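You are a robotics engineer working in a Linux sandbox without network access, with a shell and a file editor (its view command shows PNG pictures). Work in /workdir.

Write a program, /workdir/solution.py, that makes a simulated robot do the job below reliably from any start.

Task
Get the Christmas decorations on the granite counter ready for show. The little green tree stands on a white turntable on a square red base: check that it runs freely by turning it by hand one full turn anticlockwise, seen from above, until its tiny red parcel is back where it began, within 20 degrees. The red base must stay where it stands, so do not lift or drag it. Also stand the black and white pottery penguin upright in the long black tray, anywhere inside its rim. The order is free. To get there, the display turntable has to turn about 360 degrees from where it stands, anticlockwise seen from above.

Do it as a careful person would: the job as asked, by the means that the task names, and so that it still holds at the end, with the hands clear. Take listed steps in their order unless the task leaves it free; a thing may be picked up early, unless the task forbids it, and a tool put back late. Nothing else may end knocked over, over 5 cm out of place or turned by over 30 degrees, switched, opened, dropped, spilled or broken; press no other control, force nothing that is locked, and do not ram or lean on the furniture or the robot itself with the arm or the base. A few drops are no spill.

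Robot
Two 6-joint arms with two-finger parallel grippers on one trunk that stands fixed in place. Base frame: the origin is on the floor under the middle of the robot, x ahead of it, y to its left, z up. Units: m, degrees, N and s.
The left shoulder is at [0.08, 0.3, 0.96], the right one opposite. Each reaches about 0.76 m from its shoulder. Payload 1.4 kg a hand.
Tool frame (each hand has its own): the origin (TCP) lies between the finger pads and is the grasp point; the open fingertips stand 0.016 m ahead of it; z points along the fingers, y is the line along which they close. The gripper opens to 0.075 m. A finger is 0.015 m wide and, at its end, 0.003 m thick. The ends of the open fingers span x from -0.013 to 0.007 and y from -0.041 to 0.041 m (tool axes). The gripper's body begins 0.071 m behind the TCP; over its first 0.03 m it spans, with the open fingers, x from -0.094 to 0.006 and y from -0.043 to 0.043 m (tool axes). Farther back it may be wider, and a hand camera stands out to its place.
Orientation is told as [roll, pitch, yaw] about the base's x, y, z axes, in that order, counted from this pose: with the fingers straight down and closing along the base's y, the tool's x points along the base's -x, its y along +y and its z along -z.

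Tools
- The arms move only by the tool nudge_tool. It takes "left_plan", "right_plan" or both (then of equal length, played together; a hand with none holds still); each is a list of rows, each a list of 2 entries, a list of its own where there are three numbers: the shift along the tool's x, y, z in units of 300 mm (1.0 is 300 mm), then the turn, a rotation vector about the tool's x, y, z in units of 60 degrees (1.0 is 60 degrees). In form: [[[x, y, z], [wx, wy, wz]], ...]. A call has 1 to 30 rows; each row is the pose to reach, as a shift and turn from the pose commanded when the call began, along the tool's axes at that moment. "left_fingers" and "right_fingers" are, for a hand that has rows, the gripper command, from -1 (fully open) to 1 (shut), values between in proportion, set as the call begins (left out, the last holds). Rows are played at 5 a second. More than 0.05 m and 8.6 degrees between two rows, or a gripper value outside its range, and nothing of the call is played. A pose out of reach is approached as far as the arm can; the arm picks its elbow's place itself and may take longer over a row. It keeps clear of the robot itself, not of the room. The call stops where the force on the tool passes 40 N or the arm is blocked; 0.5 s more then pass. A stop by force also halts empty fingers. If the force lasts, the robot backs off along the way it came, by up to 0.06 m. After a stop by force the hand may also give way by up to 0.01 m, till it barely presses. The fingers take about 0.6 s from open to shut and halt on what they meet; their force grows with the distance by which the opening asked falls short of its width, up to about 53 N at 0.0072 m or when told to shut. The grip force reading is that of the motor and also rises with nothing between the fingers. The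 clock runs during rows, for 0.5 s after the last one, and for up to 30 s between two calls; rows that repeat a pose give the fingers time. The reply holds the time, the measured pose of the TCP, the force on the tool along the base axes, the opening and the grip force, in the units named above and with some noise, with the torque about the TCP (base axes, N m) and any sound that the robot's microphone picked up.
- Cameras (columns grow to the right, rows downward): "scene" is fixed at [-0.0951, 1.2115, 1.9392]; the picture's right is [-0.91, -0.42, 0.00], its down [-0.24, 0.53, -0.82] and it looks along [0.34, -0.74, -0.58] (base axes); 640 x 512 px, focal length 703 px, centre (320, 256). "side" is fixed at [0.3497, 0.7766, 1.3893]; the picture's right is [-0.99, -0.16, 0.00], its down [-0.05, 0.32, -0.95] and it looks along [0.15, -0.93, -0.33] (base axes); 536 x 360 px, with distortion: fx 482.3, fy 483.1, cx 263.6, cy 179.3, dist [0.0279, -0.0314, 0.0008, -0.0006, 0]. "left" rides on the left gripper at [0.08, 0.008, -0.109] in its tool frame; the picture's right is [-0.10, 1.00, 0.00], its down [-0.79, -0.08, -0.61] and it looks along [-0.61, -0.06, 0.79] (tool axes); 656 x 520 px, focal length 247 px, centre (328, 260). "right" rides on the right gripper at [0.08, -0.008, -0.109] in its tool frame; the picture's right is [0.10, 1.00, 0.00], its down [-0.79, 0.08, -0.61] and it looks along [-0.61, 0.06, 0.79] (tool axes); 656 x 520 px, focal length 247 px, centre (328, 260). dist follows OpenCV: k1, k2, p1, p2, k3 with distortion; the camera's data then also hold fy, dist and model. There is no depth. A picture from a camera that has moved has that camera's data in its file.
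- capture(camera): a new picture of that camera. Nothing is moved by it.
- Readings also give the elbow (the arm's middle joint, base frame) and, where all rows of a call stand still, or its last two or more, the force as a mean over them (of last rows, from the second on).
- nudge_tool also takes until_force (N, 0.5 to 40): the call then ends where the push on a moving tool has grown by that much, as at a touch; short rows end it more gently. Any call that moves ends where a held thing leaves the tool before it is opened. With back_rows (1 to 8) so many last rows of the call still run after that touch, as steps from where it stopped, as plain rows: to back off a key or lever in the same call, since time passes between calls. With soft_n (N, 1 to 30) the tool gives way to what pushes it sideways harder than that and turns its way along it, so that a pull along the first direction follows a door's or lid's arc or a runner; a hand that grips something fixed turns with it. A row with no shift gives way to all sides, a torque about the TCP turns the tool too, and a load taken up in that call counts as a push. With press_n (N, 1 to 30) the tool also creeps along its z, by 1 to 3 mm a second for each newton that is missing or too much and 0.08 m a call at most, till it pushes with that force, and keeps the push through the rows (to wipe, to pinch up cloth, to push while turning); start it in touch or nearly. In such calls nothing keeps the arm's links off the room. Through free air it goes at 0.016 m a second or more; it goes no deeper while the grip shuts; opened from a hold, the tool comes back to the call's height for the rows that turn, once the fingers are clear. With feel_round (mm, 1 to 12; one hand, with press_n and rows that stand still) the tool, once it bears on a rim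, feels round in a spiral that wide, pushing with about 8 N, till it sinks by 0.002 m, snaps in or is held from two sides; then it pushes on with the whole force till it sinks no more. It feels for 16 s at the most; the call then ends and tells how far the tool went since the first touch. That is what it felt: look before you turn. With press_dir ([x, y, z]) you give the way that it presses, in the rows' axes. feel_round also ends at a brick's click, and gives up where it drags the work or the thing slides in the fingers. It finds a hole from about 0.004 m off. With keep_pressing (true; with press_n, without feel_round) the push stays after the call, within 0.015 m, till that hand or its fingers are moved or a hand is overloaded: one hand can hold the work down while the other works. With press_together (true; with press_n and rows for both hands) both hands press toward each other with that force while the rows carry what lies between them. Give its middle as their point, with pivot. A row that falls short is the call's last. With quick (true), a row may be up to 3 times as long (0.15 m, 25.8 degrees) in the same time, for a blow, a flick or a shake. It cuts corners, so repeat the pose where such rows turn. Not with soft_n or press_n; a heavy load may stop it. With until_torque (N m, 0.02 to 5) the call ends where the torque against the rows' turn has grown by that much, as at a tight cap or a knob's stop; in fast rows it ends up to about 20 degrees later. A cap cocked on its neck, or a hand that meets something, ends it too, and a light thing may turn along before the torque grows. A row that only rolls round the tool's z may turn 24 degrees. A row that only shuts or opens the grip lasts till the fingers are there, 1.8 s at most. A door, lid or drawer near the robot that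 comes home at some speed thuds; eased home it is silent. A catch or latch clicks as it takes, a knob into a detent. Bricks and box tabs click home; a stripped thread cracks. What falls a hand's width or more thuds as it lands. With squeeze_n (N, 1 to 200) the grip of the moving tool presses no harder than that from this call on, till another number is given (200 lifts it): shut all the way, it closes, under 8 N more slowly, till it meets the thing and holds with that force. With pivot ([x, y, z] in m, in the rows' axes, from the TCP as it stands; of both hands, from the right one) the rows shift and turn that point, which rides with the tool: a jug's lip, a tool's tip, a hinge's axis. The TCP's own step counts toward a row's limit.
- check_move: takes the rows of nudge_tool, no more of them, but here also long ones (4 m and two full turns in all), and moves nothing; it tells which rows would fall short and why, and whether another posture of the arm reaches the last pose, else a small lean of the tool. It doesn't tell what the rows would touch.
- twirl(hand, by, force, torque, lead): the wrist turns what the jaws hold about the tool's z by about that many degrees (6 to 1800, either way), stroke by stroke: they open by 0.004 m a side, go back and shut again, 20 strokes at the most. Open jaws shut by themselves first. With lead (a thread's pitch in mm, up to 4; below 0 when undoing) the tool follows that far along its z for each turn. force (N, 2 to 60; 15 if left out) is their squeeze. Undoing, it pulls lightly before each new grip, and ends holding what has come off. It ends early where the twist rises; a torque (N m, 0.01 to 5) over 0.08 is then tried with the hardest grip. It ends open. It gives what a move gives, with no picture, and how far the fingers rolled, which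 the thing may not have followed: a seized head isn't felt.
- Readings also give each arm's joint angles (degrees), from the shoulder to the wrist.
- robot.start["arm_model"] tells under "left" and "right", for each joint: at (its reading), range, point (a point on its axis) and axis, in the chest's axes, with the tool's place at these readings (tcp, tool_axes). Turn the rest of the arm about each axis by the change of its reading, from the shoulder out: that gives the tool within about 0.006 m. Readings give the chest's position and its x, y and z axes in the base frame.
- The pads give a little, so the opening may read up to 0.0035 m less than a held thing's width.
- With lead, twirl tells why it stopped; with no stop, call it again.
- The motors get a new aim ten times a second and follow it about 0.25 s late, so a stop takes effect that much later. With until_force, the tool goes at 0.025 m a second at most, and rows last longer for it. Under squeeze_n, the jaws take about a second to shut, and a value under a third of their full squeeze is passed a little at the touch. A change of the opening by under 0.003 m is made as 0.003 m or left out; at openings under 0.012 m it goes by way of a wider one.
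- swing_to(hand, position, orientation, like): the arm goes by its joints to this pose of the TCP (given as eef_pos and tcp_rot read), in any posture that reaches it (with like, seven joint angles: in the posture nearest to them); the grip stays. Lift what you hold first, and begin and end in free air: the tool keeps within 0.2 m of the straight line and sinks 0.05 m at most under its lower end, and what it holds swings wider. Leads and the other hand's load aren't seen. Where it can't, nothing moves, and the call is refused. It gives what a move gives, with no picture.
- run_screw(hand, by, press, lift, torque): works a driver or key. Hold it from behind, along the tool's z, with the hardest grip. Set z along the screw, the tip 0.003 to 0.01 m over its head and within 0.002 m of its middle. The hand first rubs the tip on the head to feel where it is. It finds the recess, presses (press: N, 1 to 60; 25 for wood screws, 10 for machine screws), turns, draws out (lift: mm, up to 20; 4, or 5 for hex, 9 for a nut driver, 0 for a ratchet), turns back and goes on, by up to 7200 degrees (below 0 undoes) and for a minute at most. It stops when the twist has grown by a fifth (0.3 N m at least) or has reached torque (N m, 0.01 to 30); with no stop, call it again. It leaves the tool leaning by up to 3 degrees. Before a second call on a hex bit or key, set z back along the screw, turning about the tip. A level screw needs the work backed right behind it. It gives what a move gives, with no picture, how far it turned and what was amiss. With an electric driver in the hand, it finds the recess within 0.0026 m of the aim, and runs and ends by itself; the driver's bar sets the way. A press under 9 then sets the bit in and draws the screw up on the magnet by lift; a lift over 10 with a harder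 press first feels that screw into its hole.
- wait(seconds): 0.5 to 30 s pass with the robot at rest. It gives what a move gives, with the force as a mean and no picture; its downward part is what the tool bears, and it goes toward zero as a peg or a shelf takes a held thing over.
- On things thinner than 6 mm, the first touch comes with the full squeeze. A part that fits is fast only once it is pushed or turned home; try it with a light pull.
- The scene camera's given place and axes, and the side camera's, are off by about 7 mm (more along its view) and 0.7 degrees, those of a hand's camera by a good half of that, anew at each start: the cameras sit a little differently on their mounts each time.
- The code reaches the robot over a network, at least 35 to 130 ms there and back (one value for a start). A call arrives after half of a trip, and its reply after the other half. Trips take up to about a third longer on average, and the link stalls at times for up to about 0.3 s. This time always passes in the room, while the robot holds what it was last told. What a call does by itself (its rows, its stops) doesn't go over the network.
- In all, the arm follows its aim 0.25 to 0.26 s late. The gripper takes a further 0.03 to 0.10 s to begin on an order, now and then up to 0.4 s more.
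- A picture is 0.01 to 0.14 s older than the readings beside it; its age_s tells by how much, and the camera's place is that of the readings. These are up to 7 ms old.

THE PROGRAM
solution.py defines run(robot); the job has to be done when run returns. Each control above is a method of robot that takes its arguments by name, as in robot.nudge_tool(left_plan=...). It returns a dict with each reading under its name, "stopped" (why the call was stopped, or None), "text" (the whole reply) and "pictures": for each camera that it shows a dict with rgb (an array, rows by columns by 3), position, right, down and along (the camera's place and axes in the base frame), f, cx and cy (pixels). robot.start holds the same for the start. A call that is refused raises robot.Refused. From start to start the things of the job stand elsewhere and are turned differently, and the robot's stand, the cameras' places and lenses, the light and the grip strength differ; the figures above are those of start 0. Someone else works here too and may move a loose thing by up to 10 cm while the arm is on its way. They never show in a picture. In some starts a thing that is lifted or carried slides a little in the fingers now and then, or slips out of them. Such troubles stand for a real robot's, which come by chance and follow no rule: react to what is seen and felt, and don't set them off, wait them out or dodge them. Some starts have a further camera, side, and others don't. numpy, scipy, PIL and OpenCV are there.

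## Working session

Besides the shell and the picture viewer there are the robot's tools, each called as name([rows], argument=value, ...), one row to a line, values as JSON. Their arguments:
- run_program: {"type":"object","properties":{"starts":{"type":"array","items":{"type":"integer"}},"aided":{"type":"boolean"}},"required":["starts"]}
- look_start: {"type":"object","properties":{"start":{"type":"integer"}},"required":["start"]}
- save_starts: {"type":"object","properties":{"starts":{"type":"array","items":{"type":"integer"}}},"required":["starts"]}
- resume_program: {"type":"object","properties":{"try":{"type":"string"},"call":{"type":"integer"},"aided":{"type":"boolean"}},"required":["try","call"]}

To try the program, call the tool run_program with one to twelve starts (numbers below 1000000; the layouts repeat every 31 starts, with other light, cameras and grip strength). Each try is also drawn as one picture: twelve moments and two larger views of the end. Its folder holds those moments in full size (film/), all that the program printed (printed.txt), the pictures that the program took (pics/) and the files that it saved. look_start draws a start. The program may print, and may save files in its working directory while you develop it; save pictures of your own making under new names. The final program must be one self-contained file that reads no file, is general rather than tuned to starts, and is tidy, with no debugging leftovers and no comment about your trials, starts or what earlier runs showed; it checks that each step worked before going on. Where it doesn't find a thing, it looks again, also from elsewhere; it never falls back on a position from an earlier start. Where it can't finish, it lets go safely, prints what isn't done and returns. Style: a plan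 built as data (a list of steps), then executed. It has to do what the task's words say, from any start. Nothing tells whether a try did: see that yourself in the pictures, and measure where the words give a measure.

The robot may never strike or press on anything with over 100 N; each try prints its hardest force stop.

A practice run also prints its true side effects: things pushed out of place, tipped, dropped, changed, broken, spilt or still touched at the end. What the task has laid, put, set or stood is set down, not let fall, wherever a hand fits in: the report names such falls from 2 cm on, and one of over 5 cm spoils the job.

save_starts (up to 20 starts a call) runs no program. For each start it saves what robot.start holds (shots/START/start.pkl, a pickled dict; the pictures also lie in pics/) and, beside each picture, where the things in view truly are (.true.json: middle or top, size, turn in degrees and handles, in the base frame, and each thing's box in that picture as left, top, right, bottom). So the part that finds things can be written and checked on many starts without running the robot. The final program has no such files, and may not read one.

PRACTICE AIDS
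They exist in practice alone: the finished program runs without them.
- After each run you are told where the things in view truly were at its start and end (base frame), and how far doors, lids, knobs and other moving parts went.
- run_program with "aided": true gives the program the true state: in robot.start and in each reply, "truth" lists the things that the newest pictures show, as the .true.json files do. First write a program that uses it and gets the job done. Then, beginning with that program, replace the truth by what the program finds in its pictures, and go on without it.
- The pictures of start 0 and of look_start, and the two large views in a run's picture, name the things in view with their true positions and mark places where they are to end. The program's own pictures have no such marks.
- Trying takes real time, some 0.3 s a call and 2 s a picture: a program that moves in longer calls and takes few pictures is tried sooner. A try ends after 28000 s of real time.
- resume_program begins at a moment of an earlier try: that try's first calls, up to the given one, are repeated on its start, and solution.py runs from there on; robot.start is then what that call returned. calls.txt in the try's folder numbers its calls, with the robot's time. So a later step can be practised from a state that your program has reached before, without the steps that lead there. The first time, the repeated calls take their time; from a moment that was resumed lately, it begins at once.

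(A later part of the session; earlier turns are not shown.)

run_program(starts=[7,16,26,5,10,25,24,30,13,21,17,22], aided=true)

```text
start 7: the program ran to its end; ended at 51 s after 27 calls; force stops 0; side effects: none; picture: runs/012_start7/film.png
truly, at the start (base frame, m): display turntable middle [0.6, 0.079, 1.014], turned to 0.0 degrees (shut 0.0, open 360.0); pottery penguin middle [0.727, -0.164, 0.994], turned -98.0 degrees; black tray top [0.6, -0.235, 0.938], turned -90.0 degrees; long black tray middle [0.6, -0.235, 0.945], turned -90.0 degrees; tall cookie tin middle [0.65, 0.325, 1.048], turned -90.0 degrees; turning tree display middle [0.6, 0.08, 0.959], turned -90.0 degrees; left stocking holder middle [0.295, -0.64, 0.893], turned -90.0 degrees; stocking loop middle [0.26, -0.641, 0.844], turned -91.0 degrees; cookie tin lid middle [0.65, 0.325, 1.155], turned -90.0 degrees; large pine cone middle [0.445, -0.685, 1.011], turned -90.0 degrees; near cupboard left door middle [0.543, 0.298, 0.509], turned to 0.0 degrees (shut 0.0, open 88.0); near cupboard right door middle [0.543, -0.22, 0.509], turned to 0.0 degrees (shut 0.0, open 88.0)
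truly, at the end (base frame, m): display turntable middle [0.6, 0.079, 1.014], turned to 0.0 degrees (shut 0.0, open 360.0); pottery penguin middle [0.6, -0.18, 0.998], turned -98.0 degrees; black tray top [0.6, -0.235, 0.938], turned -90.0 degrees; tall cookie tin middle [0.65, 0.325, 1.048], turned -90.0 degrees; long black tray middle [0.6, -0.235, 0.945], turned -90.0 degrees; turning tree display middle [0.6, 0.08, 0.959], turned -90.0 degrees; cookie tin lid middle [0.65, 0.325, 1.155], turned -90.0 degrees; near cupboard left door middle [0.543, 0.298, 0.509], turned to 0.0 degrees (shut 0.0, open 88.0); left stocking holder middle [0.295, -0.64, 0.893], turned -90.0 degrees
truly, parts that move: display turntable turns from 0 (shut) to 360 (open) degrees: 0 at the start, 0 to 0 on the way, 0 at the end; near cupboard left door turns from 0 (shut) to 88 (open) degrees: 0 at the start, 0 to 0 on the way, 0 at the end; near cupboard right door turns from 0 (shut) to 88 (open) degrees: 0 at the start, 0 to 0 on the way, 0 at the end
The penguin stands in the tray, 2 mm from its middle line.

start 16: the program ran to its end; ended at 54 s after 29 calls; force stops 0; side effects: none; picture: runs/012_start16/film.png
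truly, at the start (base frame, m): display turntable middle [0.55, 0.271, 1.014], turned to 0.0 degrees (shut 0.0, open 360.0); pottery penguin middle [0.668, 0.09, 0.994], turned -9.0 degrees; black tray top [0.55, -0.043, 0.938], turned -90.0 degrees; left stocking holder middle [0.245, -0.54, 0.893], turned -90.0 degrees; turning tree display middle [0.55, 0.272, 0.959], turned -90.0 degrees; stocking loop middle [0.21, -0.541, 0.844], turned -91.0 degrees; long black tray middle [0.55, -0.043, 0.945], turned -90.0 degrees; tall cookie tin middle [0.6, 0.517, 1.048], turned -90.0 degrees; left christmas stocking middle [0.212, -0.538, 0.558], its own corners [[0.249, -0.442, 0.457], [0.196, -0.58, 0.342], [0.167, -0.652, 0.735], [0.212, -0.538, 0.821]], 20% lying open; near cupboard left door middle [0.493, 0.398, 0.509], turned to 0.0 degrees (shut 0.0, open 88.0)
truly, at the end (base frame, m): display turntable middle [0.55, 0.271, 1.014], turned to 0.0 degrees (shut 0.0, open 360.0); pottery penguin middle [0.555, 0.068, 0.998], turned -9.0 degrees; black tray top [0.55, -0.043, 0.938], turned -90.0 degrees; turning tree display middle [0.55, 0.272, 0.959], turned -90.0 degrees; long black tray middle [0.55, -0.043, 0.945], turned -90.0 degrees; left stocking holder middle [0.245, -0.54, 0.893], turned -90.0 degrees; stocking loop middle [0.21, -0.541, 0.844], turned -91.0 degrees; tall cookie tin middle [0.6, 0.517, 1.048], turned -90.0 degrees; cookie tin lid middle [0.6, 0.517, 1.155], turned -90.0 degrees
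truly, parts that move: display turntable turns from 0 (shut) to 360 (open) degrees: 0 at the start, 0 to 0 on the way, 0 at the end; near cupboard left door turns from 0 (shut) to 88 (open) degrees: 0 at the start, 0 to 0 on the way, 0 at the end
The penguin stands in the tray, 1 mm from its middle line.

start 26: the program ran to its end; ended at 72 s after 27 calls; force stops 1, the hardest at 40 N; side effects: none; picture: runs/012_start26/film.png
truly, at the start (base frame, m): display turntable middle [0.6, 0.331, 1.014], turned to 0.0 degrees (shut 0.0, open 360.0); pottery penguin middle [0.738, -0.011, 0.994], turned -157.0 degrees; black tray top [0.59, 0.008, 0.938], turned -89.0 degrees; turning tree display middle [0.6, 0.332, 0.959], turned -90.0 degrees; turning display switch middle [0.595, 0.395, 0.958], slid to 0.0 (shut 0.0, open 0.01); left stocking holder middle [0.295, -0.49, 0.893], turned -90.0 degrees; stocking loop middle [0.26, -0.491, 0.844], turned -91.0 degrees; long black tray middle [0.59, 0.008, 0.945], turned -89.0 degrees; tall cookie tin middle [0.65, 0.577, 1.048], turned -90.0 degrees; left christmas stocking middle [0.262, -0.488, 0.558], its own corners [[0.299, -0.392, 0.457], [0.246, -0.53, 0.342], [0.217, -0.602, 0.735], [0.262, -0.488, 0.821]], 20% lying open; near cupboard left door middle [0.543, 0.448, 0.509], turned to 0.0 degrees (shut 0.0, open 88.0); near cupboard right door middle [0.543, -0.07, 0.509], turned to 0.0 degrees (shut 0.0, open 88.0)
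truly, at the end (base frame, m): display turntable middle [0.6, 0.331, 1.014], turned to 0.0 degrees (shut 0.0, open 360.0); pottery penguin middle [0.738, -0.011, 0.994], turned -156.0 degrees; black tray top [0.59, 0.008, 0.938], turned -89.0 degrees; turning tree display middle [0.6, 0.332, 0.959], turned -90.0 degrees; turning display switch middle [0.595, 0.395, 0.958], slid to 0.0 (shut 0.0, open 0.01); left stocking holder middle [0.295, -0.49, 0.893], turned -90.0 degrees; stocking loop middle [0.26, -0.491, 0.844], turned -91.0 degrees; long black tray middle [0.59, 0.008, 0.945], turned -89.0 degrees; tall cookie tin middle [0.65, 0.577, 1.048], turned -90.0 degrees; near cupboard left door middle [0.543, 0.448, 0.509], turned to 0.0 degrees (shut 0.0, open 88.0)
truly, parts that move: display turntable turns from 0 (shut) to 360 (open) degrees: 0 at the start, 0 to 0 on the way, 0 at the end; turning display switch slides from 0 (shut) to 10 (open) mm: 0 at the start, 0 to 0 on the way, 0 at the end; near cupboard left door turns from 0 (shut) to 88 (open) degrees: 0 at the start, 0 to 0 on the way, 0 at the end; near cupboard right door turns from 0 (shut) to 88 (open) degrees: 0 at the start, 0 to 0 on the way, 0 at the end
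Reach head: the right arm fell short (stopped in row 13 (right hand): the force on the tool passed its limit at 40 N (the readings are from after the stop); the commanded pose is now the measured one).
Survey: the penguin is out of reach.
Survey: the penguin is out of reach.
Not done: stand the penguin in the tray.

start 5: the program ran to its end; ended at 156 s after 78 calls; force stops 0; side effects: none; picture: runs/012_start5/film.png
truly, at the start (base frame, m): display turntable middle [0.55, 0.257, 1.014], turned to 0.0 degrees (shut 0.0, open 360.0); pottery penguin middle [0.683, -0.006, 0.994], turned -171.0 degrees; black tray top [0.55, -0.057, 0.938], turned -90.0 degrees; left stocking holder middle [0.245, -0.49, 0.893], turned -90.0 degrees; turning display switch middle [0.545, 0.321, 0.958], slid to 0.0 (shut 0.0, open 0.01); turning tree display middle [0.55, 0.258, 0.959], turned -90.0 degrees; stocking loop middle [0.21, -0.491, 0.844], turned -91.0 degrees; long black tray middle [0.55, -0.057, 0.945], turned -90.0 degrees; tall cookie tin middle [0.6, 0.503, 1.048], turned -90.0 degrees; left christmas stocking middle [0.212, -0.488, 0.558], its own corners [[0.249, -0.392, 0.457], [0.196, -0.53, 0.342], [0.167, -0.602, 0.735], [0.212, -0.488, 0.821]], 20% lying open; near cupboard left door middle [0.493, 0.448, 0.509], turned to 0.0 degrees (shut 0.0, open 88.0)
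truly, at the end (base frame, m): display turntable middle [0.55, 0.257, 1.014], turned to 0.0 degrees (shut 0.0, open 360.0); pottery penguin middle [0.516, 0.054, 0.998], turned -153.0 degrees; black tray top [0.532, -0.055, 0.938], turned -85.0 degrees; turning tree display middle [0.55, 0.258, 0.959], turned -90.0 degrees; turning display switch middle [0.545, 0.321, 0.958], slid to 0.0 (shut 0.0, open 0.01); long black tray middle [0.532, -0.055, 0.945], turned -85.0 degrees; left stocking holder middle [0.245, -0.49, 0.893], turned -90.0 degrees; stocking loop middle [0.21, -0.491, 0.844], turned -91.0 degrees; tall cookie tin middle [0.6, 0.503, 1.048], turned -90.0 degrees; cookie tin lid middle [0.6, 0.503, 1.155], turned -90.0 degrees
truly, parts that move: display turntable turns from 0 (shut) to 360 (open) degrees: 0 at the start, 0 to 0 on the way, 0 at the end; turning display switch slides from 0 (shut) to 10 (open) mm: 0 at the start, 0 to 0 on the way, 0 at the end; near cupboard left door turns from 0 (shut) to 88 (open) degrees: 0 at the start, 0 to 0 on the way, 0 at the end
Approach: the penguin is no longer where it stood.
Lift: the penguin hasn't come up with the hand.
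The penguin stands in the tray, 10 mm from its middle line.

start 10: the program ran to its end; ended at 133 s after 59 calls; force stops 0; side effects: penguin figurine tipped; picture: runs/012_start10/film.png
truly, at the start (base frame, m): display turntable middle [0.55, 0.268, 1.014], turned to 0.0 degrees (shut 0.0, open 360.0); pottery penguin middle [0.686, -0.007, 0.994], turned 142.0 degrees; black tray top [0.545, -0.06, 0.938], turned -94.0 degrees; left stocking holder middle [0.245, -0.49, 0.893], turned -90.0 degrees; turning display switch middle [0.545, 0.332, 0.958], slid to 0.0 (shut 0.0, open 0.01); turning tree display middle [0.55, 0.269, 0.959], turned -90.0 degrees; long black tray middle [0.545, -0.06, 0.945], turned -94.0 degrees; tall cookie tin middle [0.6, 0.514, 1.048], turned -90.0 degrees; left christmas stocking middle [0.212, -0.488, 0.558], its own corners [[0.249, -0.392, 0.457], [0.196, -0.53, 0.342], [0.167, -0.602, 0.735], [0.212, -0.488, 0.821]], 20% lying open; near cupboard left door middle [0.493, 0.448, 0.509], turned to 0.0 degrees (shut 0.0, open 88.0)
truly, at the end (base frame, m): display turntable middle [0.55, 0.268, 1.014], turned to 0.0 degrees (shut 0.0, open 360.0); pottery penguin middle [0.625, 0.027, 0.98], turned 100.0 degrees; black tray top [0.544, -0.06, 0.938], turned -93.0 degrees; turning tree display middle [0.55, 0.269, 0.959], turned -90.0 degrees; turning display switch middle [0.545, 0.332, 0.958], slid to 0.0 (shut 0.0, open 0.01); long black tray middle [0.544, -0.06, 0.945], turned -93.0 degrees; left stocking holder middle [0.245, -0.49, 0.893], turned -90.0 degrees; tall cookie tin middle [0.6, 0.514, 1.048], turned -90.0 degrees; cookie tin lid middle [0.6, 0.514, 1.155], turned -90.0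 degrees
truly, parts that move: display turntable turns from 0 (shut) to 360 (open) degrees: 0 at the start, 0 to 0 on the way, 0 at the end; turning display switch slides from 0 (shut) to 10 (open) mm: 0 at the start, 0 to 0 on the way, 0 at the end; near cupboard left door turns from 0 (shut) to 88 (open) degrees: 0 at the start, 0 to 0 on the way, 0 at the end
Lift: the left arm fell short (stopped in row 8 (left hand): the held thing left the tool; the commanded pose is now the measured one).
Reach head: something holds the hand back.
Carry: the left arm fell short (stopped in row 5 (left hand): the held thing left the tool; the commanded pose is now the measured one).
Not done: stand the penguin in the tray.

start 25: the program ran to its end; ended at 87 s after 43 calls; force stops 0; side effects: none; picture: runs/012_start25/film.png
truly, at the start (base frame, m): display turntable middle [0.6, 0.156, 1.014], turned to 0.0 degrees (shut 0.0, open 360.0); pottery penguin middle [0.739, -0.152, 0.994], turned 169.0 degrees; black tray top [0.6, -0.158, 0.938], turned -90.0 degrees; turning display switch middle [0.595, 0.22, 0.958], slid to 0.0 (shut 0.0, open 0.01); long black tray middle [0.6, -0.158, 0.945], turned -90.0 degrees; turning tree display middle [0.6, 0.157, 0.959], turned -90.0 degrees; tall cookie tin middle [0.65, 0.402, 1.048], turned -90.0 degrees; left stocking holder middle [0.295, -0.64, 0.893], turned -90.0 degrees; stocking loop middle [0.26, -0.641, 0.844], turned -91.0 degrees; cookie tin lid middle [0.65, 0.402, 1.155], turned -90.0 degrees; near cupboard left door middle [0.543, 0.298, 0.509], turned to 0.0 degrees (shut 0.0, open 88.0); near cupboard right door middle [0.543, -0.22, 0.509], turned to 0.0 degrees (shut 0.0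, open 88.0)
truly, at the end (base frame, m): display turntable middle [0.6, 0.156, 1.014], turned to 0.0 degrees (shut 0.0, open 360.0); pottery penguin middle [0.601, -0.121, 0.998], turned 170.0 degrees; black tray top [0.6, -0.158, 0.938], turned -90.0 degrees; turning display switch middle [0.595, 0.22, 0.958], slid to 0.0 (shut 0.0, open 0.01); turning tree display middle [0.6, 0.157, 0.959], turned -90.0 degrees; long black tray middle [0.6, -0.158, 0.945], turned -90.0 degrees; tall cookie tin middle [0.65, 0.402, 1.048], turned -90.0 degrees; cookie tin lid middle [0.65, 0.402, 1.155], turned -90.0 degrees; near cupboard left door middle [0.543, 0.298, 0.509], turned to 0.0 degrees (shut 0.0, open 88.0); left stocking holder middle [0.295, -0.64, 0.893], turned -90.0 degrees
truly, parts that move: display turntable turns from 0 (shut) to 360 (open) degrees: 0 at the start, 0 to 0 on the way, 0 at the end; turning display switch slides from 0 (shut) to 10 (open) mm: 0 at the start, 0 to 0 on the way, 0 at the end; near cupboard left door turns from 0 (shut) to 88 (open) degrees: 0 at the start, 0 to 0 on the way, 0 at the end; near cupboard right door turns from 0 (shut) to 88 (open) degrees: 0 at the start, 0 to 0 on the way, 0 at the end
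Approach: the penguin is no longer where it stood.
The penguin stands in the tray, 2 mm from its middle line.

start 24: the program ran to its end; ended at 54 s after 29 calls; force stops 0; side effects: none; picture: runs/012_start24/film.png
truly, at the start (base frame, m): display turntable middle [0.58, 0.179, 1.014], turned to -0.0 degrees (shut 0.0, open 360.0); pottery penguin middle [0.708, -0.114, 0.994], turned -166.0 degrees; black tray top [0.58, -0.135, 0.938], turned -90.0 degrees; long black tray middle [0.58, -0.135, 0.945], turned -90.0 degrees; turning tree display middle [0.58, 0.18, 0.959], turned -90.0 degrees; left stocking holder middle [0.295, -0.49, 0.893], turned -90.0 degrees; stocking loop middle [0.26, -0.491, 0.844], turned -91.0 degrees; tall cookie tin middle [0.63, 0.425, 1.048], turned -90.0 degrees; cookie tin lid middle [0.63, 0.425, 1.155], turned -90.0 degrees; left christmas stocking middle [0.262, -0.488, 0.558], its own corners [[0.299, -0.392, 0.457], [0.246, -0.53, 0.342], [0.217, -0.602, 0.735], [0.262, -0.488, 0.821]], 20% lying open; near cupboard left door middle [0.543, 0.448, 0.509], turned to 0.0 degrees (shut 0.0, open 88.0); near cupboard right door middle [0.543, -0.07, 0.509], turned to 0.0 degrees (shut 0.0, open 88.0)
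truly, at the end (base frame, m): display turntable middle [0.58, 0.179, 1.014], turned to -0.0 degrees (shut 0.0, open 360.0); pottery penguin middle [0.576, -0.155, 0.998], turned -166.0 degrees; black tray top [0.58, -0.135, 0.938], turned -90.0 degrees; turning tree display middle [0.58, 0.18, 0.959], turned -90.0 degrees; long black tray middle [0.58, -0.135, 0.945], turned -90.0 degrees; left stocking holder middle [0.295, -0.49, 0.893], turned -90.0 degrees; tall cookie tin middle [0.63, 0.425, 1.048], turned -90.0 degrees; stocking loop middle [0.26, -0.491, 0.844], turned -91.0 degrees; cookie tin lid middle [0.63, 0.425, 1.155], turned -90.0 degrees; near cupboard left door middle [0.543, 0.448, 0.509], turned to 0.0 degrees (shut 0.0, open 88.0)
truly, parts that move: display turntable turns from 0 (shut) to 360 (open) degrees: -0 at the start, -0 to -0 on the way, -0 at the end; near cupboard left door turns from 0 (shut) to 88 (open) degrees: 0 at the start, 0 to 0 on the way, 0 at the end; near cupboard right door turns from 0 (shut) to 88 (open) degrees: 0 at the start, 0 to 0 on the way, 0 at the end
The penguin stands in the tray, 11 mm from its middle line.

start 30: the program ran to its end; ended at 83 s after 32 calls; force stops 0; side effects: none; picture: runs/012_start30/film.png
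truly, at the start (base frame, m): display turntable middle [0.55, 0.232, 1.014], turned to 0.0 degrees (shut 0.0, open 360.0); pottery penguin middle [0.67, -0.129, 0.994], turned 80.0 degrees; black tray top [0.55, -0.082, 0.938], turned -90.0 degrees; left stocking holder middle [0.245, -0.49, 0.893], turned -90.0 degrees; turning display switch middle [0.545, 0.296, 0.958], slid to 0.0 (shut 0.0, open 0.01); turning tree display middle [0.55, 0.233, 0.959], turned -90.0 degrees; stocking loop middle [0.21, -0.491, 0.844], turned -91.0 degrees; long black tray middle [0.55, -0.082, 0.945], turned -90.0 degrees; tall cookie tin middle [0.6, 0.478, 1.048], turned -90.0 degrees; left christmas stocking middle [0.212, -0.488, 0.558], its own corners [[0.249, -0.392, 0.457], [0.196, -0.53, 0.342], [0.167, -0.602, 0.735], [0.212, -0.488, 0.821]], 20% lying open; cookie tin lid middle [0.6, 0.478, 1.155], turned -90.0 degrees; near cupboard left door middle [0.493, 0.448, 0.509], turned to 0.0 degrees (shut 0.0, open 88.0)
truly, at the end (base frame, m): display turntable middle [0.55, 0.232, 1.014], turned to 0.0 degrees (shut 0.0, open 360.0); pottery penguin middle [0.709, -0.215, 0.994], turned 83.0 degrees; black tray top [0.55, -0.082, 0.938], turned -90.0 degrees; turning display switch middle [0.545, 0.296, 0.958], slid to 0.0 (shut 0.0, open 0.01); turning tree display middle [0.55, 0.233, 0.959], turned -90.0 degrees; long black tray middle [0.55, -0.082, 0.945], turned -90.0 degrees; left stocking holder middle [0.245, -0.49, 0.893], turned -90.0 degrees; stocking loop middle [0.21, -0.491, 0.844], turned -91.0 degrees; tall cookie tin middle [0.6, 0.478, 1.048], turned -90.0 degrees; cookie tin lid middle [0.6, 0.478, 1.155], turned -90.0 degrees; near cupboard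 left door middle [0.493, 0.448, 0.509], turned to 0.0 degrees (shut 0.0, open 88.0)
truly, parts that move: display turntable turns from 0 (shut) to 360 (open) degrees: 0 at the start, 0 to 0 on the way, 0 at the end; turning display switch slides from 0 (shut) to 10 (open) mm: 0 at the start, 0 to 0 on the way, 0 at the end; near cupboard left door turns from 0 (shut) to 88 (open) degrees: 0 at the start, 0 to 0 on the way, 0 at the end
Approach: the penguin is no longer where it stood.
Approach: the penguin is no longer where it stood.
Approach: the penguin is no longer where it stood.
Not done: stand the penguin in the tray.

start 13: the program ran to its end; ended at 61 s after 31 calls; force stops 0; side effects: none; picture: runs/012_start13/film.png
truly, at the start (base frame, m): display turntable middle [0.6, 0.289, 1.014], turned to 0.0 degrees (shut 0.0, open 360.0); pottery penguin middle [0.721, 0.054, 0.994], turned -89.0 degrees; black tray top [0.588, -0.1, 0.938], turned 89.0 degrees; turning tree display middle [0.6, 0.29, 0.959], turned -90.0 degrees; turning display switch middle [0.595, 0.353, 0.958], slid to 0.0 (shut 0.0, open 0.01); left stocking holder middle [0.295, -0.54, 0.893], turned -90.0 degrees; stocking loop middle [0.26, -0.541, 0.844], turned -91.0 degrees; long black tray middle [0.588, -0.1, 0.945], turned 89.0 degrees; tall cookie tin middle [0.65, 0.535, 1.048], turned -90.0 degrees; left christmas stocking middle [0.262, -0.538, 0.558], its own corners [[0.299, -0.442, 0.457], [0.246, -0.58, 0.342], [0.217, -0.652, 0.735], [0.262, -0.538, 0.821]], 20% lying open; near cupboard left door middle [0.543, 0.398, 0.509], turned to 0.0 degrees (shut 0.0, open 88.0); cookie tin lid middle [0.65, 0.535, 1.155], turned -90.0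 degrees; near cupboard right door middle [0.543, -0.12, 0.509], turned to 0.0 degrees (shut 0.0, open 88.0)
truly, at the end (base frame, m): display turntable middle [0.6, 0.289, 1.014], turned to 0.0 degrees (shut 0.0, open 360.0); pottery penguin middle [0.589, 0.012, 0.998], turned -89.0 degrees; black tray top [0.588, -0.1, 0.938], turned 89.0 degrees; turning tree display middle [0.6, 0.29, 0.959], turned -90.0 degrees; turning display switch middle [0.595, 0.353, 0.958], slid to 0.0 (shut 0.0, open 0.01); long black tray middle [0.588, -0.1, 0.945], turned 89.0 degrees; left stocking holder middle [0.295, -0.54, 0.893], turned -90.0 degrees; stocking loop middle [0.26, -0.541, 0.844], turned -91.0 degrees; tall cookie tin middle [0.65, 0.535, 1.048], turned -90.0 degrees
truly, parts that move: display turntable turns from 0 (shut) to 360 (open) degrees: 0 at the start, 0 to 0 on the way, 0 at the end; turning display switch slides from 0 (shut) to 10 (open) mm: 0 at the start, 0 to 0 on the way, 0 at the end; near cupboard left door turns from 0 (shut) to 88 (open) degrees: 0 at the start, 0 to 0 on the way, 0 at the end; near cupboard right door turns from 0 (shut) to 88 (open) degrees: 0 at the start, 0 to 0 on the way, 0 at the end
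The penguin stands in the tray, 2 mm from its middle line.

start 21: the program ran to its end; ended at 57 s after 22 calls; force stops 0; side effects: none; picture: runs/012_start21/film.png
truly, at the start (base frame, m): display turntable middle [0.6, 0.153, 1.014], turned to 0.0 degrees (shut 0.0, open 360.0); pottery penguin middle [0.729, -0.127, 0.994], turned 21.0 degrees; black tray top [0.6, -0.161, 0.938], turned -90.0 degrees; turning display switch middle [0.595, 0.217, 0.958], slid to 0.0 (shut 0.0, open 0.01); long black tray middle [0.6, -0.161, 0.945], turned -90.0 degrees; turning tree display middle [0.6, 0.154, 0.959], turned -90.0 degrees; tall cookie tin middle [0.65, 0.399, 1.048], turned -90.0 degrees; cookie tin lid middle [0.65, 0.399, 1.155], turned -90.0 degrees; near cupboard left door middle [0.543, 0.298, 0.509], turned to 0.0 degrees (shut 0.0, open 88.0); near cupboard right door middle [0.543, -0.22, 0.509], turned to 0.0 degrees (shut 0.0, open 88.0)
truly, at the end (base frame, m): display turntable middle [0.6, 0.153, 1.014], turned to 0.0 degrees (shut 0.0, open 360.0); pottery penguin middle [0.801, -0.11, 0.994], turned 8.0 degrees; black tray top [0.6, -0.161, 0.938], turned -90.0 degrees; turning display switch middle [0.595, 0.217, 0.958], slid to 0.0 (shut 0.0, open 0.01); turning tree display middle [0.6, 0.154, 0.959], turned -90.0 degrees; long black tray middle [0.6, -0.161, 0.945], turned -90.0 degrees; tall cookie tin middle [0.65, 0.399, 1.048], turned -90.0 degrees; cookie tin lid middle [0.65, 0.399, 1.155], turned -90.0 degrees; near cupboard left door middle [0.543, 0.298, 0.509], turned to 0.0 degrees (shut 0.0, open 88.0)
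truly, parts that move: display turntable turns from 0 (shut) to 360 (open) degrees: 0 at the start, 0 to 0 on the way, 0 at the end; turning display switch slides from 0 (shut) to 10 (open) mm: 0 at the start, 0 to 0 on the way, 0 at the end; near cupboard left door turns from 0 (shut) to 88 (open) degrees: 0 at the start, 0 to 0 on the way, 0 at the end; near cupboard right door turns from 0 (shut) to 88 (open) degrees: 0 at the start, 0 to 0 on the way, 0 at the end
Approach: the penguin is no longer where it stood.
Survey: the penguin is out of reach.
Survey: the penguin is out of reach.
Not done: stand the penguin in the tray.

start 17: the program ran to its end; ended at 53 s after 29 calls; force stops 0; side effects: none; picture: runs/012_start17/film.png
truly, at the start (base frame, m): display turntable middle [0.55, 0.177, 1.014], turned to 0.0 degrees (shut 0.0, open 360.0); pottery penguin middle [0.648, -0.118, 0.994], turned -120.0 degrees; black tray top [0.55, -0.137, 0.938], turned -90.0 degrees; left stocking holder middle [0.245, -0.54, 0.893], turned -90.0 degrees; turning display switch middle [0.545, 0.241, 0.958], slid to 0.0 (shut 0.0, open 0.01); stocking loop middle [0.21, -0.541, 0.844], turned -91.0 degrees; turning tree display middle [0.55, 0.178, 0.959], turned -90.0 degrees; long black tray middle [0.55, -0.137, 0.945], turned -90.0 degrees; tall cookie tin middle [0.6, 0.423, 1.048], turned -90.0 degrees; left christmas stocking middle [0.212, -0.538, 0.558], its own corners [[0.249, -0.442, 0.457], [0.196, -0.58, 0.342], [0.167, -0.652, 0.735], [0.212, -0.538, 0.821]], 20% lying open; cookie tin lid middle [0.6, 0.423, 1.155], turned -90.0 degrees; near cupboard left door middle [0.493, 0.398, 0.509], turned to 0.0 degrees (shut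 0.0, open 88.0)
truly, at the end (base frame, m): display turntable middle [0.55, 0.177, 1.014], turned to 0.0 degrees (shut 0.0, open 360.0); pottery penguin middle [0.548, -0.143, 0.998], turned -120.0 degrees; black tray top [0.55, -0.137, 0.938], turned -90.0 degrees; turning display switch middle [0.545, 0.241, 0.958], slid to 0.0 (shut 0.0, open 0.01); long black tray middle [0.55, -0.137, 0.945], turned -90.0 degrees; turning tree display middle [0.55, 0.178, 0.959], turned -90.0 degrees; left stocking holder middle [0.245, -0.54, 0.893], turned -90.0 degrees; tall cookie tin middle [0.6, 0.423, 1.048], turned -90.0 degrees; stocking loop middle [0.21, -0.541, 0.844], turned -91.0 degrees; cookie tin lid middle [0.6, 0.423, 1.155], turned -90.0 degrees; near cupboard left door middle [0.493, 0.398, 0.509], turned to 0.0 degrees (shut 0.0, open 88.0)
truly, parts that move: display turntable turns from 0 (shut) to 360 (open) degrees: 0 at the start, 0 to 0 on the way, 0 at the end; turning display switch slides from 0 (shut) to 10 (open) mm: 0 at the start, 0 to 0 on the way, 0 at the end; near cupboard left door turns from 0 (shut) to 88 (open) degrees: 0 at the start, 0 to 0 on the way, 0 at the end
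The penguin stands in the tray, 0 mm from its middle line.

start 22: the program ran to its end; ended at 51 s after 27 calls; force stops 0; side effects: none; picture: runs/012_start22/film.png
truly, at the start (base frame, m): display turntable middle [0.55, 0.257, 1.014], turned to 0.0 degrees (shut 0.0, open 360.0); pottery penguin middle [0.668, -0.05, 0.994], turned -100.0 degrees; black tray top [0.55, -0.057, 0.938], turned -90.0 degrees; left stocking holder middle [0.245, -0.54, 0.893], turned -90.0 degrees; turning display switch middle [0.545, 0.321, 0.958], slid to 0.0 (shut 0.0, open 0.01); turning tree display middle [0.55, 0.258, 0.959], turned -90.0 degrees; stocking loop middle [0.21, -0.541, 0.844], turned -91.0 degrees; long black tray middle [0.55, -0.057, 0.945], turned -90.0 degrees; tall cookie tin middle [0.6, 0.503, 1.048], turned -90.0 degrees; left christmas stocking middle [0.212, -0.538, 0.558], its own corners [[0.249, -0.442, 0.457], [0.196, -0.58, 0.342], [0.167, -0.652, 0.735], [0.212, -0.538, 0.821]], 20% lying open; near cupboard left door middle [0.493, 0.398, 0.509], turned to 0.0 degrees (shut 0.0, open 88.0)
truly, at the end (base frame, m): display turntable middle [0.55, 0.257, 1.014], turned to 0.0 degrees (shut 0.0, open 360.0); pottery penguin middle [0.554, -0.06, 0.998], turned -100.0 degrees; black tray top [0.55, -0.057, 0.938], turned -90.0 degrees; turning display switch middle [0.545, 0.321, 0.958], slid to 0.0 (shut 0.0, open 0.01); turning tree display middle [0.55, 0.258, 0.959], turned -90.0 degrees; long black tray middle [0.55, -0.057, 0.945], turned -90.0 degrees; left stocking holder middle [0.245, -0.54, 0.893], turned -90.0 degrees; stocking loop middle [0.21, -0.541, 0.844], turned -91.0 degrees; tall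 cookie tin middle [0.6, 0.503, 1.048], turned -90.0 degrees; near cupboard left door middle [0.493, 0.398, 0.509], turned to 0.0 degrees (shut 0.0, open 88.0)
truly, parts that move: display turntable turns from 0 (shut) to 360 (open) degrees: 0 at the start, 0 to 0 on the way, 0 at the end; turning display switch slides from 0 (shut) to 10 (open) mm: 0 at the start, 0 to 0 on the way, 0 at the end; near cupboard left door turns from 0 (shut) to 88 (open) degrees: 0 at the start, 0 to 0 on the way, 0 at the end
The penguin stands in the tray, 6 mm from its middle line.
```

```bash
cd /workdir; cat > lg.sh <<'E'
cut -c1-${2:-235} runs/$1/out.txt | grep -v "bring\|park\|find tray\|post:\|tree display"
E
for s in 26 10; do echo == $s; sh lg.sh 012_start$s | head -62; done
```

```text
== 26
    find penguin: [0.8412 0.0099 0.9447] tilt 2 q 0.87 l 0.74 yaw -157 head in tool [-280.1   84.4  408.8] | true [0.738, -0.011, 0.994] -157.0 0
    GRASP right az 12 dip 2 short 0.008 gaps [-0.012 -0.003] slack 0.007 opening 0.0659 penguin [ 0.7663 -0.0203  0.9609] yaw 208 place [ 0.609  -0.0538  0.961 ] post [-0.004 -0.056  0.001]
    find penguin: [ 0.7747 -0.0123  0.9574] tilt 1 q 0.97 l 0.89 yaw -154 head in tool [-142.   -28.4  321.2] | true [0.738, -0.011, 0.994] -157.0 0
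    GRASP right az 12 dip 8 short 0.002 gaps [-0.    -0.005] slack 0.0035 opening 0.0593 penguin [ 0.7506 -0.0201  0.9694] yaw 206 place [ 0.6027 -0.0517  0.963 ] post [-0.006 -0.053  0.001]
#6 t=18.0 approach r at [ 0.6237 -0.0358  1.1209] dip 3 az 12 lag [-1.9  0.3  8.1] [ 0.6 -0.4  0.2] F [-0.7, 0.6, 2.5] w 0.059 g 0.0 el 81.1 
    find penguin: [ 0.7418 -0.0111  0.9574] tilt 3 q 0.93 l 0.50 yaw -158 head in tool [ 57.1  -1.5 118.4] | true [0.738, -0.011, 0.994] -157.0 0
#8 t=22.3 approach r at [ 0.6739 -0.0197  1.0835] dip 3 az 12 lag [-3.   0.7  5.5] [ 0.7 -0.5 -0.2] F [-6.0, -3.0, -1.2] w 0.059 g 0.1 el 68.1 
    follow penguin: [ 0.7335 -0.0107  0.9548] tilt 2 q 0.82 l 0.38 yaw -156 head in tool [25.3 -3.  57.8] | true [0.738, -0.011, 0.994] -157.0 0
#10 t=25.2 reach_head r at [ 0.7248 -0.0005  1.0598] dip 4 az 12 lag [-4.7  5.5 12.1] [ 0.5 -0.9  0.3] F [-6.4, -1.3, -0.6] w 0.0587 g 0.1 el 38.0 
    follow penguin: [ 0.7304 -0.0095  0.9506] tilt 2 q 0.45 l 0.49 yaw -157 head in tool [ 8.6 -7.8  1.7] | true [0.739, -0.011, 0.995] -156.0 0
#12 t=28.5 reach_head r at [ 0.6977 -0.0175  1.0399] dip 13 az 7 lag [-32.   -9.3   3.8] [-4.4  6.7 -4.1] F [5.5, 3.7, 2.4] w 0.059 g 0.1 el 46.5 stopped in row 13 (right hand): the force on the tool passed its limit at 40 N (the readi
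>>> Reach head: the right arm fell short (stopped in row 13 (right hand): the force on the tool passed its limit at 40 N (the readings are from after the stop); the commanded pose is now the measured one).
#13 t=29.9 withdraw/let_go r at [ 0.6994 -0.0143  1.0449] dip 11 az 8 lag [1.7 3.2 5. ] [ 0.8 -1.3  0.6] F [-3.8, -1.4, -0.9] w 0.059 g 0.1 el 46.5 
#14 t=31.8 withdraw/let_go r at [ 0.6251 -0.026   1.0793] dip 11 az 8 lag [4.8 1.1 1.8] [ 0.6 -1.6  1.1] F [5.3, 2.8, 1.6] w 0.059 g 0.1 el 75.0 
    find penguin: [0.84   0.0118 0.9482] tilt 4 q 0.93 l 0.76 yaw -149 head in tool [-265.9   75.7  411.4] | true [0.738, -0.011, 0.994] -156.0 0
    GRASP right az 18 dip 2 short 0.008 gaps [-0.017 -0.006] slack 0.007 opening 0.0665 penguin [ 0.7683 -0.019   0.9601] yaw 210 place [ 0.6081 -0.071   0.9608] post [-0.007 -0.058  0.001]
    find penguin: [ 0.7609 -0.0163  0.9607] tilt 1 q 0.92 l 0.74 yaw -152 head in tool [-119.   -24.6  313.1] | true [0.738, -0.011, 0.994] -156.0 0
>>> Survey: the penguin is out of reach.
    find penguin: [ 0.7949 -0.0067  0.9554] tilt 2 q 0.89 l 0.78 yaw -154 head in tool [-238.5   70.7  373.7] | true [0.738, -0.011, 0.994] -156.0 0
    GRASP right az 18 dip 2 short 0.008 gaps [-0.017 -0.005] slack 0.007 opening 0.0665 penguin [ 0.7672 -0.0192  0.9605] yaw 210 place [ 0.6069 -0.0713  0.9616] post [-0.006 -0.057  0.001]
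    find penguin: [ 0.7689 -0.0141  0.9584] tilt 1 q 0.92 l 0.85 yaw -153 head in tool [-120.8  -25.6  320.6] | true [0.738, -0.011, 0.994] -156.0 0
>>> Survey: the penguin is out of reach.
>>> Not done: stand the penguin in the tray.
== 10
    find penguin: [ 0.6873 -0.003   0.9246] tilt 2 q 0.94 l 0.97 yaw 142 head in tool [-160.   101.9  323.1] | true [0.686, -0.007, 0.994] 142.0 0
    GRASP left az -6 dip 16 short 0 gaps [0.007 0.008] slack 0.0035 opening 0.0474 penguin [ 0.6872 -0.0018  0.9247] yaw 143 place [0.5494 0.0126 0.9333] post [ 0.004 -0.059 -0.001]
    find penguin: [ 0.6881 -0.0264  0.9482] tilt 1 q 0.91 l 0.96 yaw 176 head in tool [-136.2   43.3  283.1] | true [0.686, -0.007, 0.994] 142.0 0
    GRASP left az -30 dip 16 short 0 gaps [0.01  0.008] slack 0.0035 opening 0.0578 penguin [ 0.6905 -0.0274  0.9482] yaw 172 place [0.5575 0.0342 0.9506] post [ 0.002 -0.063  0.001]
#8 t=24.3 approach l at [0.5918 0.034  1.107 ] dip 14 az -30 lag [-3.5 -0.7  7.3] [-0.3 -0.6  0.3] F [-0.4, -0.3, 1.2] w 0.0574 g 0.1 el 79.8 
    find penguin: [ 0.6914 -0.0102  0.9513] tilt 2 q 0.98 l 0.96 yaw 150 head in tool [ 27.    9.4 115.1] | true [0.686, -0.007, 0.994] 142.0 0
#10 t=28.7 approach l at [0.6382 0.023  1.0829] dip 14 az -30 lag [-2.7 -1.2  6.9] [-0.5 -0.8  0.4] F [-6.8, 2.8, -2.1] w 0.0604 g 0.0 el 68.6 
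    follow penguin: [ 0.6883 -0.008   0.9493] tilt 2 q 0.92 l 0.88 yaw 155 head in tool [18.  -4.1 63.1] | true [0.686, -0.007, 0.994] 142.0 0
#12 t=31.6 reach_head l at [ 0.6871 -0.0025  1.0523] dip 17 az -30 lag [-1.4  0.9 10. ] [-0.7 -1.1 -0.1] F [-10.2, 4.5, -3.0] w 0.0604 g 0.1 el 39.9 
    follow penguin: [ 0.6876 -0.0108  0.9466] tilt 3 q 0.69 l 0.65 yaw 149 head in tool [ 4.7 -8.8  2. ] | true [0.687, -0.008, 0.994] 144.0 0
#14 t=34.9 reach_head l at [ 0.6856 -0.0031  1.0428] dip 17 az -30 lag [-0.5  1.9  8.2] [-0.7 -0.9  0.2] F [-7.9, 4.1, -2.8] w 0.0604 g 0.0 el 43.8 
    follow penguin: [ 0.6874 -0.012   0.947 ] tilt 3 q 0.66 l 0.65 yaw 147 head in tool [-4.8 -8.5 -0.5] | true [0.687, -0.008, 0.994] 143.0 0
#16 t=36.8 grip l at [ 0.6852 -0.0038  1.044 ] dip 17 az -30 lag [-0.9  1.2  9.4] [-0.8 -0.9 -0.1] F [-6.7, 2.0, 0.4] w 0.0532 g 28.2 el 43.5 
    follow penguin: [ 0.6877 -0.0109  0.9474] tilt 3 q 0.63 l 0.60 yaw 147 head in tool [-4.1 -5.4 -0.3] | true [0.687, -0.007, 0.995] 143.0 1
#18 t=40.4 lift l at [ 0.6888 -0.0048  1.0981] dip 13 az -30 lag [-0.5  1.4  5.6] [-0.1 -0.5 -0. ] F [1.0, -1.4, 0.3] w 0.0352 g 0.0 el 24.1 stopped in row 8 (left hand): the held thing left the tool; the commanded pose is now the meas
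>>> Lift: the left arm fell short (stopped in row 8 (left hand): the held thing left the tool; the commanded pose is now the measured one).
#19 t=41.9 withdraw/let_go l at [ 0.6888 -0.0053  1.0967] dip 14 az -30 lag [ 0.  -0.5 -1.4] [0.1 0.2 0.1] F [2.8, -2.1, 1.0] w 0.0702 g 0.1 el 24.1 
#20 t=44.0 withdraw/let_go l at [0.6231 0.0295 1.1339] dip 14 az -30 lag [ 1.5 -4.9 -2.9] [0.1 0.5 0.2] F [8.4, -4.7, 3.4] w 0.0702 g 0.1 el 62.0 
    find penguin: [0.7157 0.0142 0.9162] tilt 1 q 0.78 l 0.99 yaw -54 head in tool [-170.1  110.2  351. ] | true [0.688, -0.005, 0.994] 142.0 0
    GRASP left az -6 dip 13 short 0 gaps [0.01  0.008] slack 0.0035 opening 0.0475 penguin [0.6925 0.0024 0.9237] yaw -58 place [0.5497 0.0173 0.933 ] post [-0.001 -0.062 -0.001]
    find penguin: [ 0.7051 -0.0277  0.9424] tilt 2 q 0.95 l 0.92 yaw 140 head in tool [-147.    46.9  298.5] | true [0.688, -0.005, 0.994] 142.0 0
    GRASP left az -12 dip 13 short 0 gaps [0.011 0.008] slack 0.0035 opening 0.0474 penguin [ 0.6944 -0.0259  0.9478] yaw 143 place [0.5558 0.0036 0.9505] post [-0.002 -0.064  0.001]
#29 t=72.8 approach l at [ 0.5803 -0.0034  1.1069] dip 12 az -13 lag [-3.6 -2.8  7.3] [-0.4 -0.4 -0.5] F [2.5, -2.8, 2.3] w 0.0468 g 0.1 el 78.0 
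    find penguin: [ 0.6975 -0.0084  0.9499] tilt 2 q 0.92 l 0.84 yaw -2 head in tool [ 31.8  20.7 120.8] | true [0.688, -0.005, 0.994] 142.0 0
#31 t=76.3 approach l at [ 0.6333 -0.005   1.0811] dip 12 az -12 lag [-3.4 -2.7  6.3] [-0.7 -0.7  0.3] F [-5.1, 2.8, -1.0] w 0.06 g 0.1 el 66.7 
    follow penguin: [ 0.6929 -0.0064  0.9485] tilt 1 q 0.85 l 0.51 yaw -3 head in tool [19.5 10.8 62.2] | true [0.688, -0.005, 0.994] 142.0 0
#33 t=79.1 reach_head l at [ 0.6714 -0.0117  1.0576] dip 18 az -12 lag [-18.7   1.3  15.9] [ 2.2  1.9 -0.2] F [-17.0, 7.7, 2.6] w 0.0596 g 0.1 el 37.8 
>>> Reach head: something holds the hand back.
#34 t=80.5 withdraw/let_go l at [ 0.6714 -0.0117  1.0577] dip 18 az -12 lag [-18.7   1.3  16. ] [ 2.2  1.9 -0.3] F [-17.3, 8.4, 3.1] w 0.0596 g 0.1 el 37.7 
#35 t=82.5 withdraw/let_go l at [0.6173 0.0018 1.0736] dip 16 az -12 lag [ 2.7 -1.6 -9.3] [ 0.9  0.8 -0.1] F [6.2, -2.9, 2.6] w 0.06 g 0.0 el 67.8 
    find penguin: [0.7032 0.0076 0.9197] tilt 1 q 0.76 l 0.98 yaw -89 head in tool [-164.1  105.1  341. ] | true [0.688, -0.005, 0.994] 141.0 0
    GRASP left az -30 dip 19 short 0 gaps [0.009 0.008] slack 0.0035 opening 0.0474 penguin [0.691  0.002  0.9234] yaw -90 place [0.5508 0.0521 0.9331] post [-0.    -0.063 -0.001]
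    find penguin: [ 0.7003 -0.0274  0.9451] tilt 1 q 0.87 l 0.98 yaw 169 head in tool [-149.5   27.9  297.4] | true [0.688, -0.005, 0.994] 141.0 0
    GRASP left az -30 dip 16 short 0 gaps [0.011 0.008] slack 0.0035 opening 0.0596 penguin [ 0.6956 -0.0262  0.9486] yaw 161 place [0.5586 0.0344 0.9506] post [-0.003 -0.065  0.002]
#44 t=108.5 approach l at [0.5966 0.0353 1.0996] dip 15 az -30 lag [-3.8 -1.7 -0.2] [0.2 0.3 0.2] F [-3.3, 1.2, -1.5] w 0.0592 g 0.1 el 78.9 
    find penguin: [ 0.6976 -0.01    0.9509] tilt 3 q 0.97 l 0.89 yaw -21 head in tool [ 18.    8.9 115.2] | true [0.688, -0.005, 0.994] 141.0 0
#46 t=111.9 approach l at [0.6388 0.0135 1.0817] dip 14 az -30 lag [-1.7  0.3  6.1] [-0.3 -0.7 -0. ] F [-6.4, 3.1, -1.8] w 0.0592 g 0.0 el 66.8 
    follow penguin: [ 0.6931 -0.0098  0.95  ] tilt 3 q 0.92 l 0.72 yaw -20 head in tool [16.5  4.7 60.5] | true [0.688, -0.005, 0.994] 141.0 0
#48 t=114.7 reach_head l at [ 0.6844 -0.0105  1.055 ] dip 17 az -29 lag [-0.8  4.8 11.9] [-0.1 -0.8  0.7] F [-9.6, 5.3, -0.6] w 0.0592 g 0.1 el 36.2 
    follow penguin: [ 0.6985 -0.009   0.9481] tilt 3 q 0.82 l 0.47 yaw -21 head in tool [4.2 5.9 7.8] | true [0.696, -0.004, 0.995] 124.0 0
#50 t=118.0 reach_head l at [ 0.687  -0.011   1.0439] dip 18 az -29 lag [-1.9  6.7  9.7] [ 0.6 -0.   0.9] F [-14.4, 10.0, -2.8] w 0.0592 g 0.0 el 35.1 
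    follow penguin: [ 0.7001 -0.0078  0.9473] tilt 4 q 0.75 l 0.54 yaw -21 head in tool [-5.1  6.8  2.8] | true [0.698, -0.004, 0.994] 118.0 0
#52 t=120.4 grip l at [ 0.6935 -0.0131  1.0476] dip 16 az -29 lag [ 4.6  4.6 13.4] [-0.4 -2.1  1.1] F [-1.2, 1.5, 1.4] w 0.0412 g 28.4 el 35.0 
    follow penguin: [ 0.7022 -0.0116  0.9494] tilt 3 q 0.65 l 0.44 yaw -25 head in tool [-3.4  0.7  3.1] | true [0.701, -0.01, 0.996] 111.0 3
#54 t=122.8 lift l at [ 0.6892 -0.0101  1.0647] dip 18 az -29 lag [ -2.5   2.4 -31.5] [2.1 4.2 0.1] F [-5.3, 1.7, -3.5] w 0.0412 g 28.7 el 19.7 
    follow penguin: [ 0.6942 -0.0067  0.9661] tilt 3 q 0.70 l 0.51 yaw -23 head in tool [-3.   0.7  2.8] | true [0.69, -0.005, 1.011] 111.0 4
#56 t=125.7 carry l at [0.6445 0.0078 1.1152] dip 14 az -29 lag [ 89.1 -31.8  -5.1] [0.3 0.3 0.3] F [5.5, -4.2, 4.1] w 0.0376 g 0.1 el 54.2 stopped in row 5 (left hand): the held thing left the tool; the commanded pose is now the measu
>>> Carry: the left arm fell short (stopped in row 5 (left hand): the held thing left the tool; the commanded pose is now the measured one).
#57 t=127.2 withdraw/let_go l at [0.6442 0.0076 1.113 ] dip 14 az -29 lag [-0.3 -0.2 -2.2] [0.1 0.3 0.1] F [3.6, -1.3, 1.8] w 0.0696 g 0.0 el 54.5 
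#58 t=129.2 withdraw/let_go l at [0.5776 0.042  1.1423] dip 15 az -29 lag [  1.1  -3.3 -12.3] [0.7 1.4 0.1] F [3.6, -2.1, 1.8] w 0.0696 g 0.1 el 74.7 
>>> Not done: stand the penguin in the tray.
```

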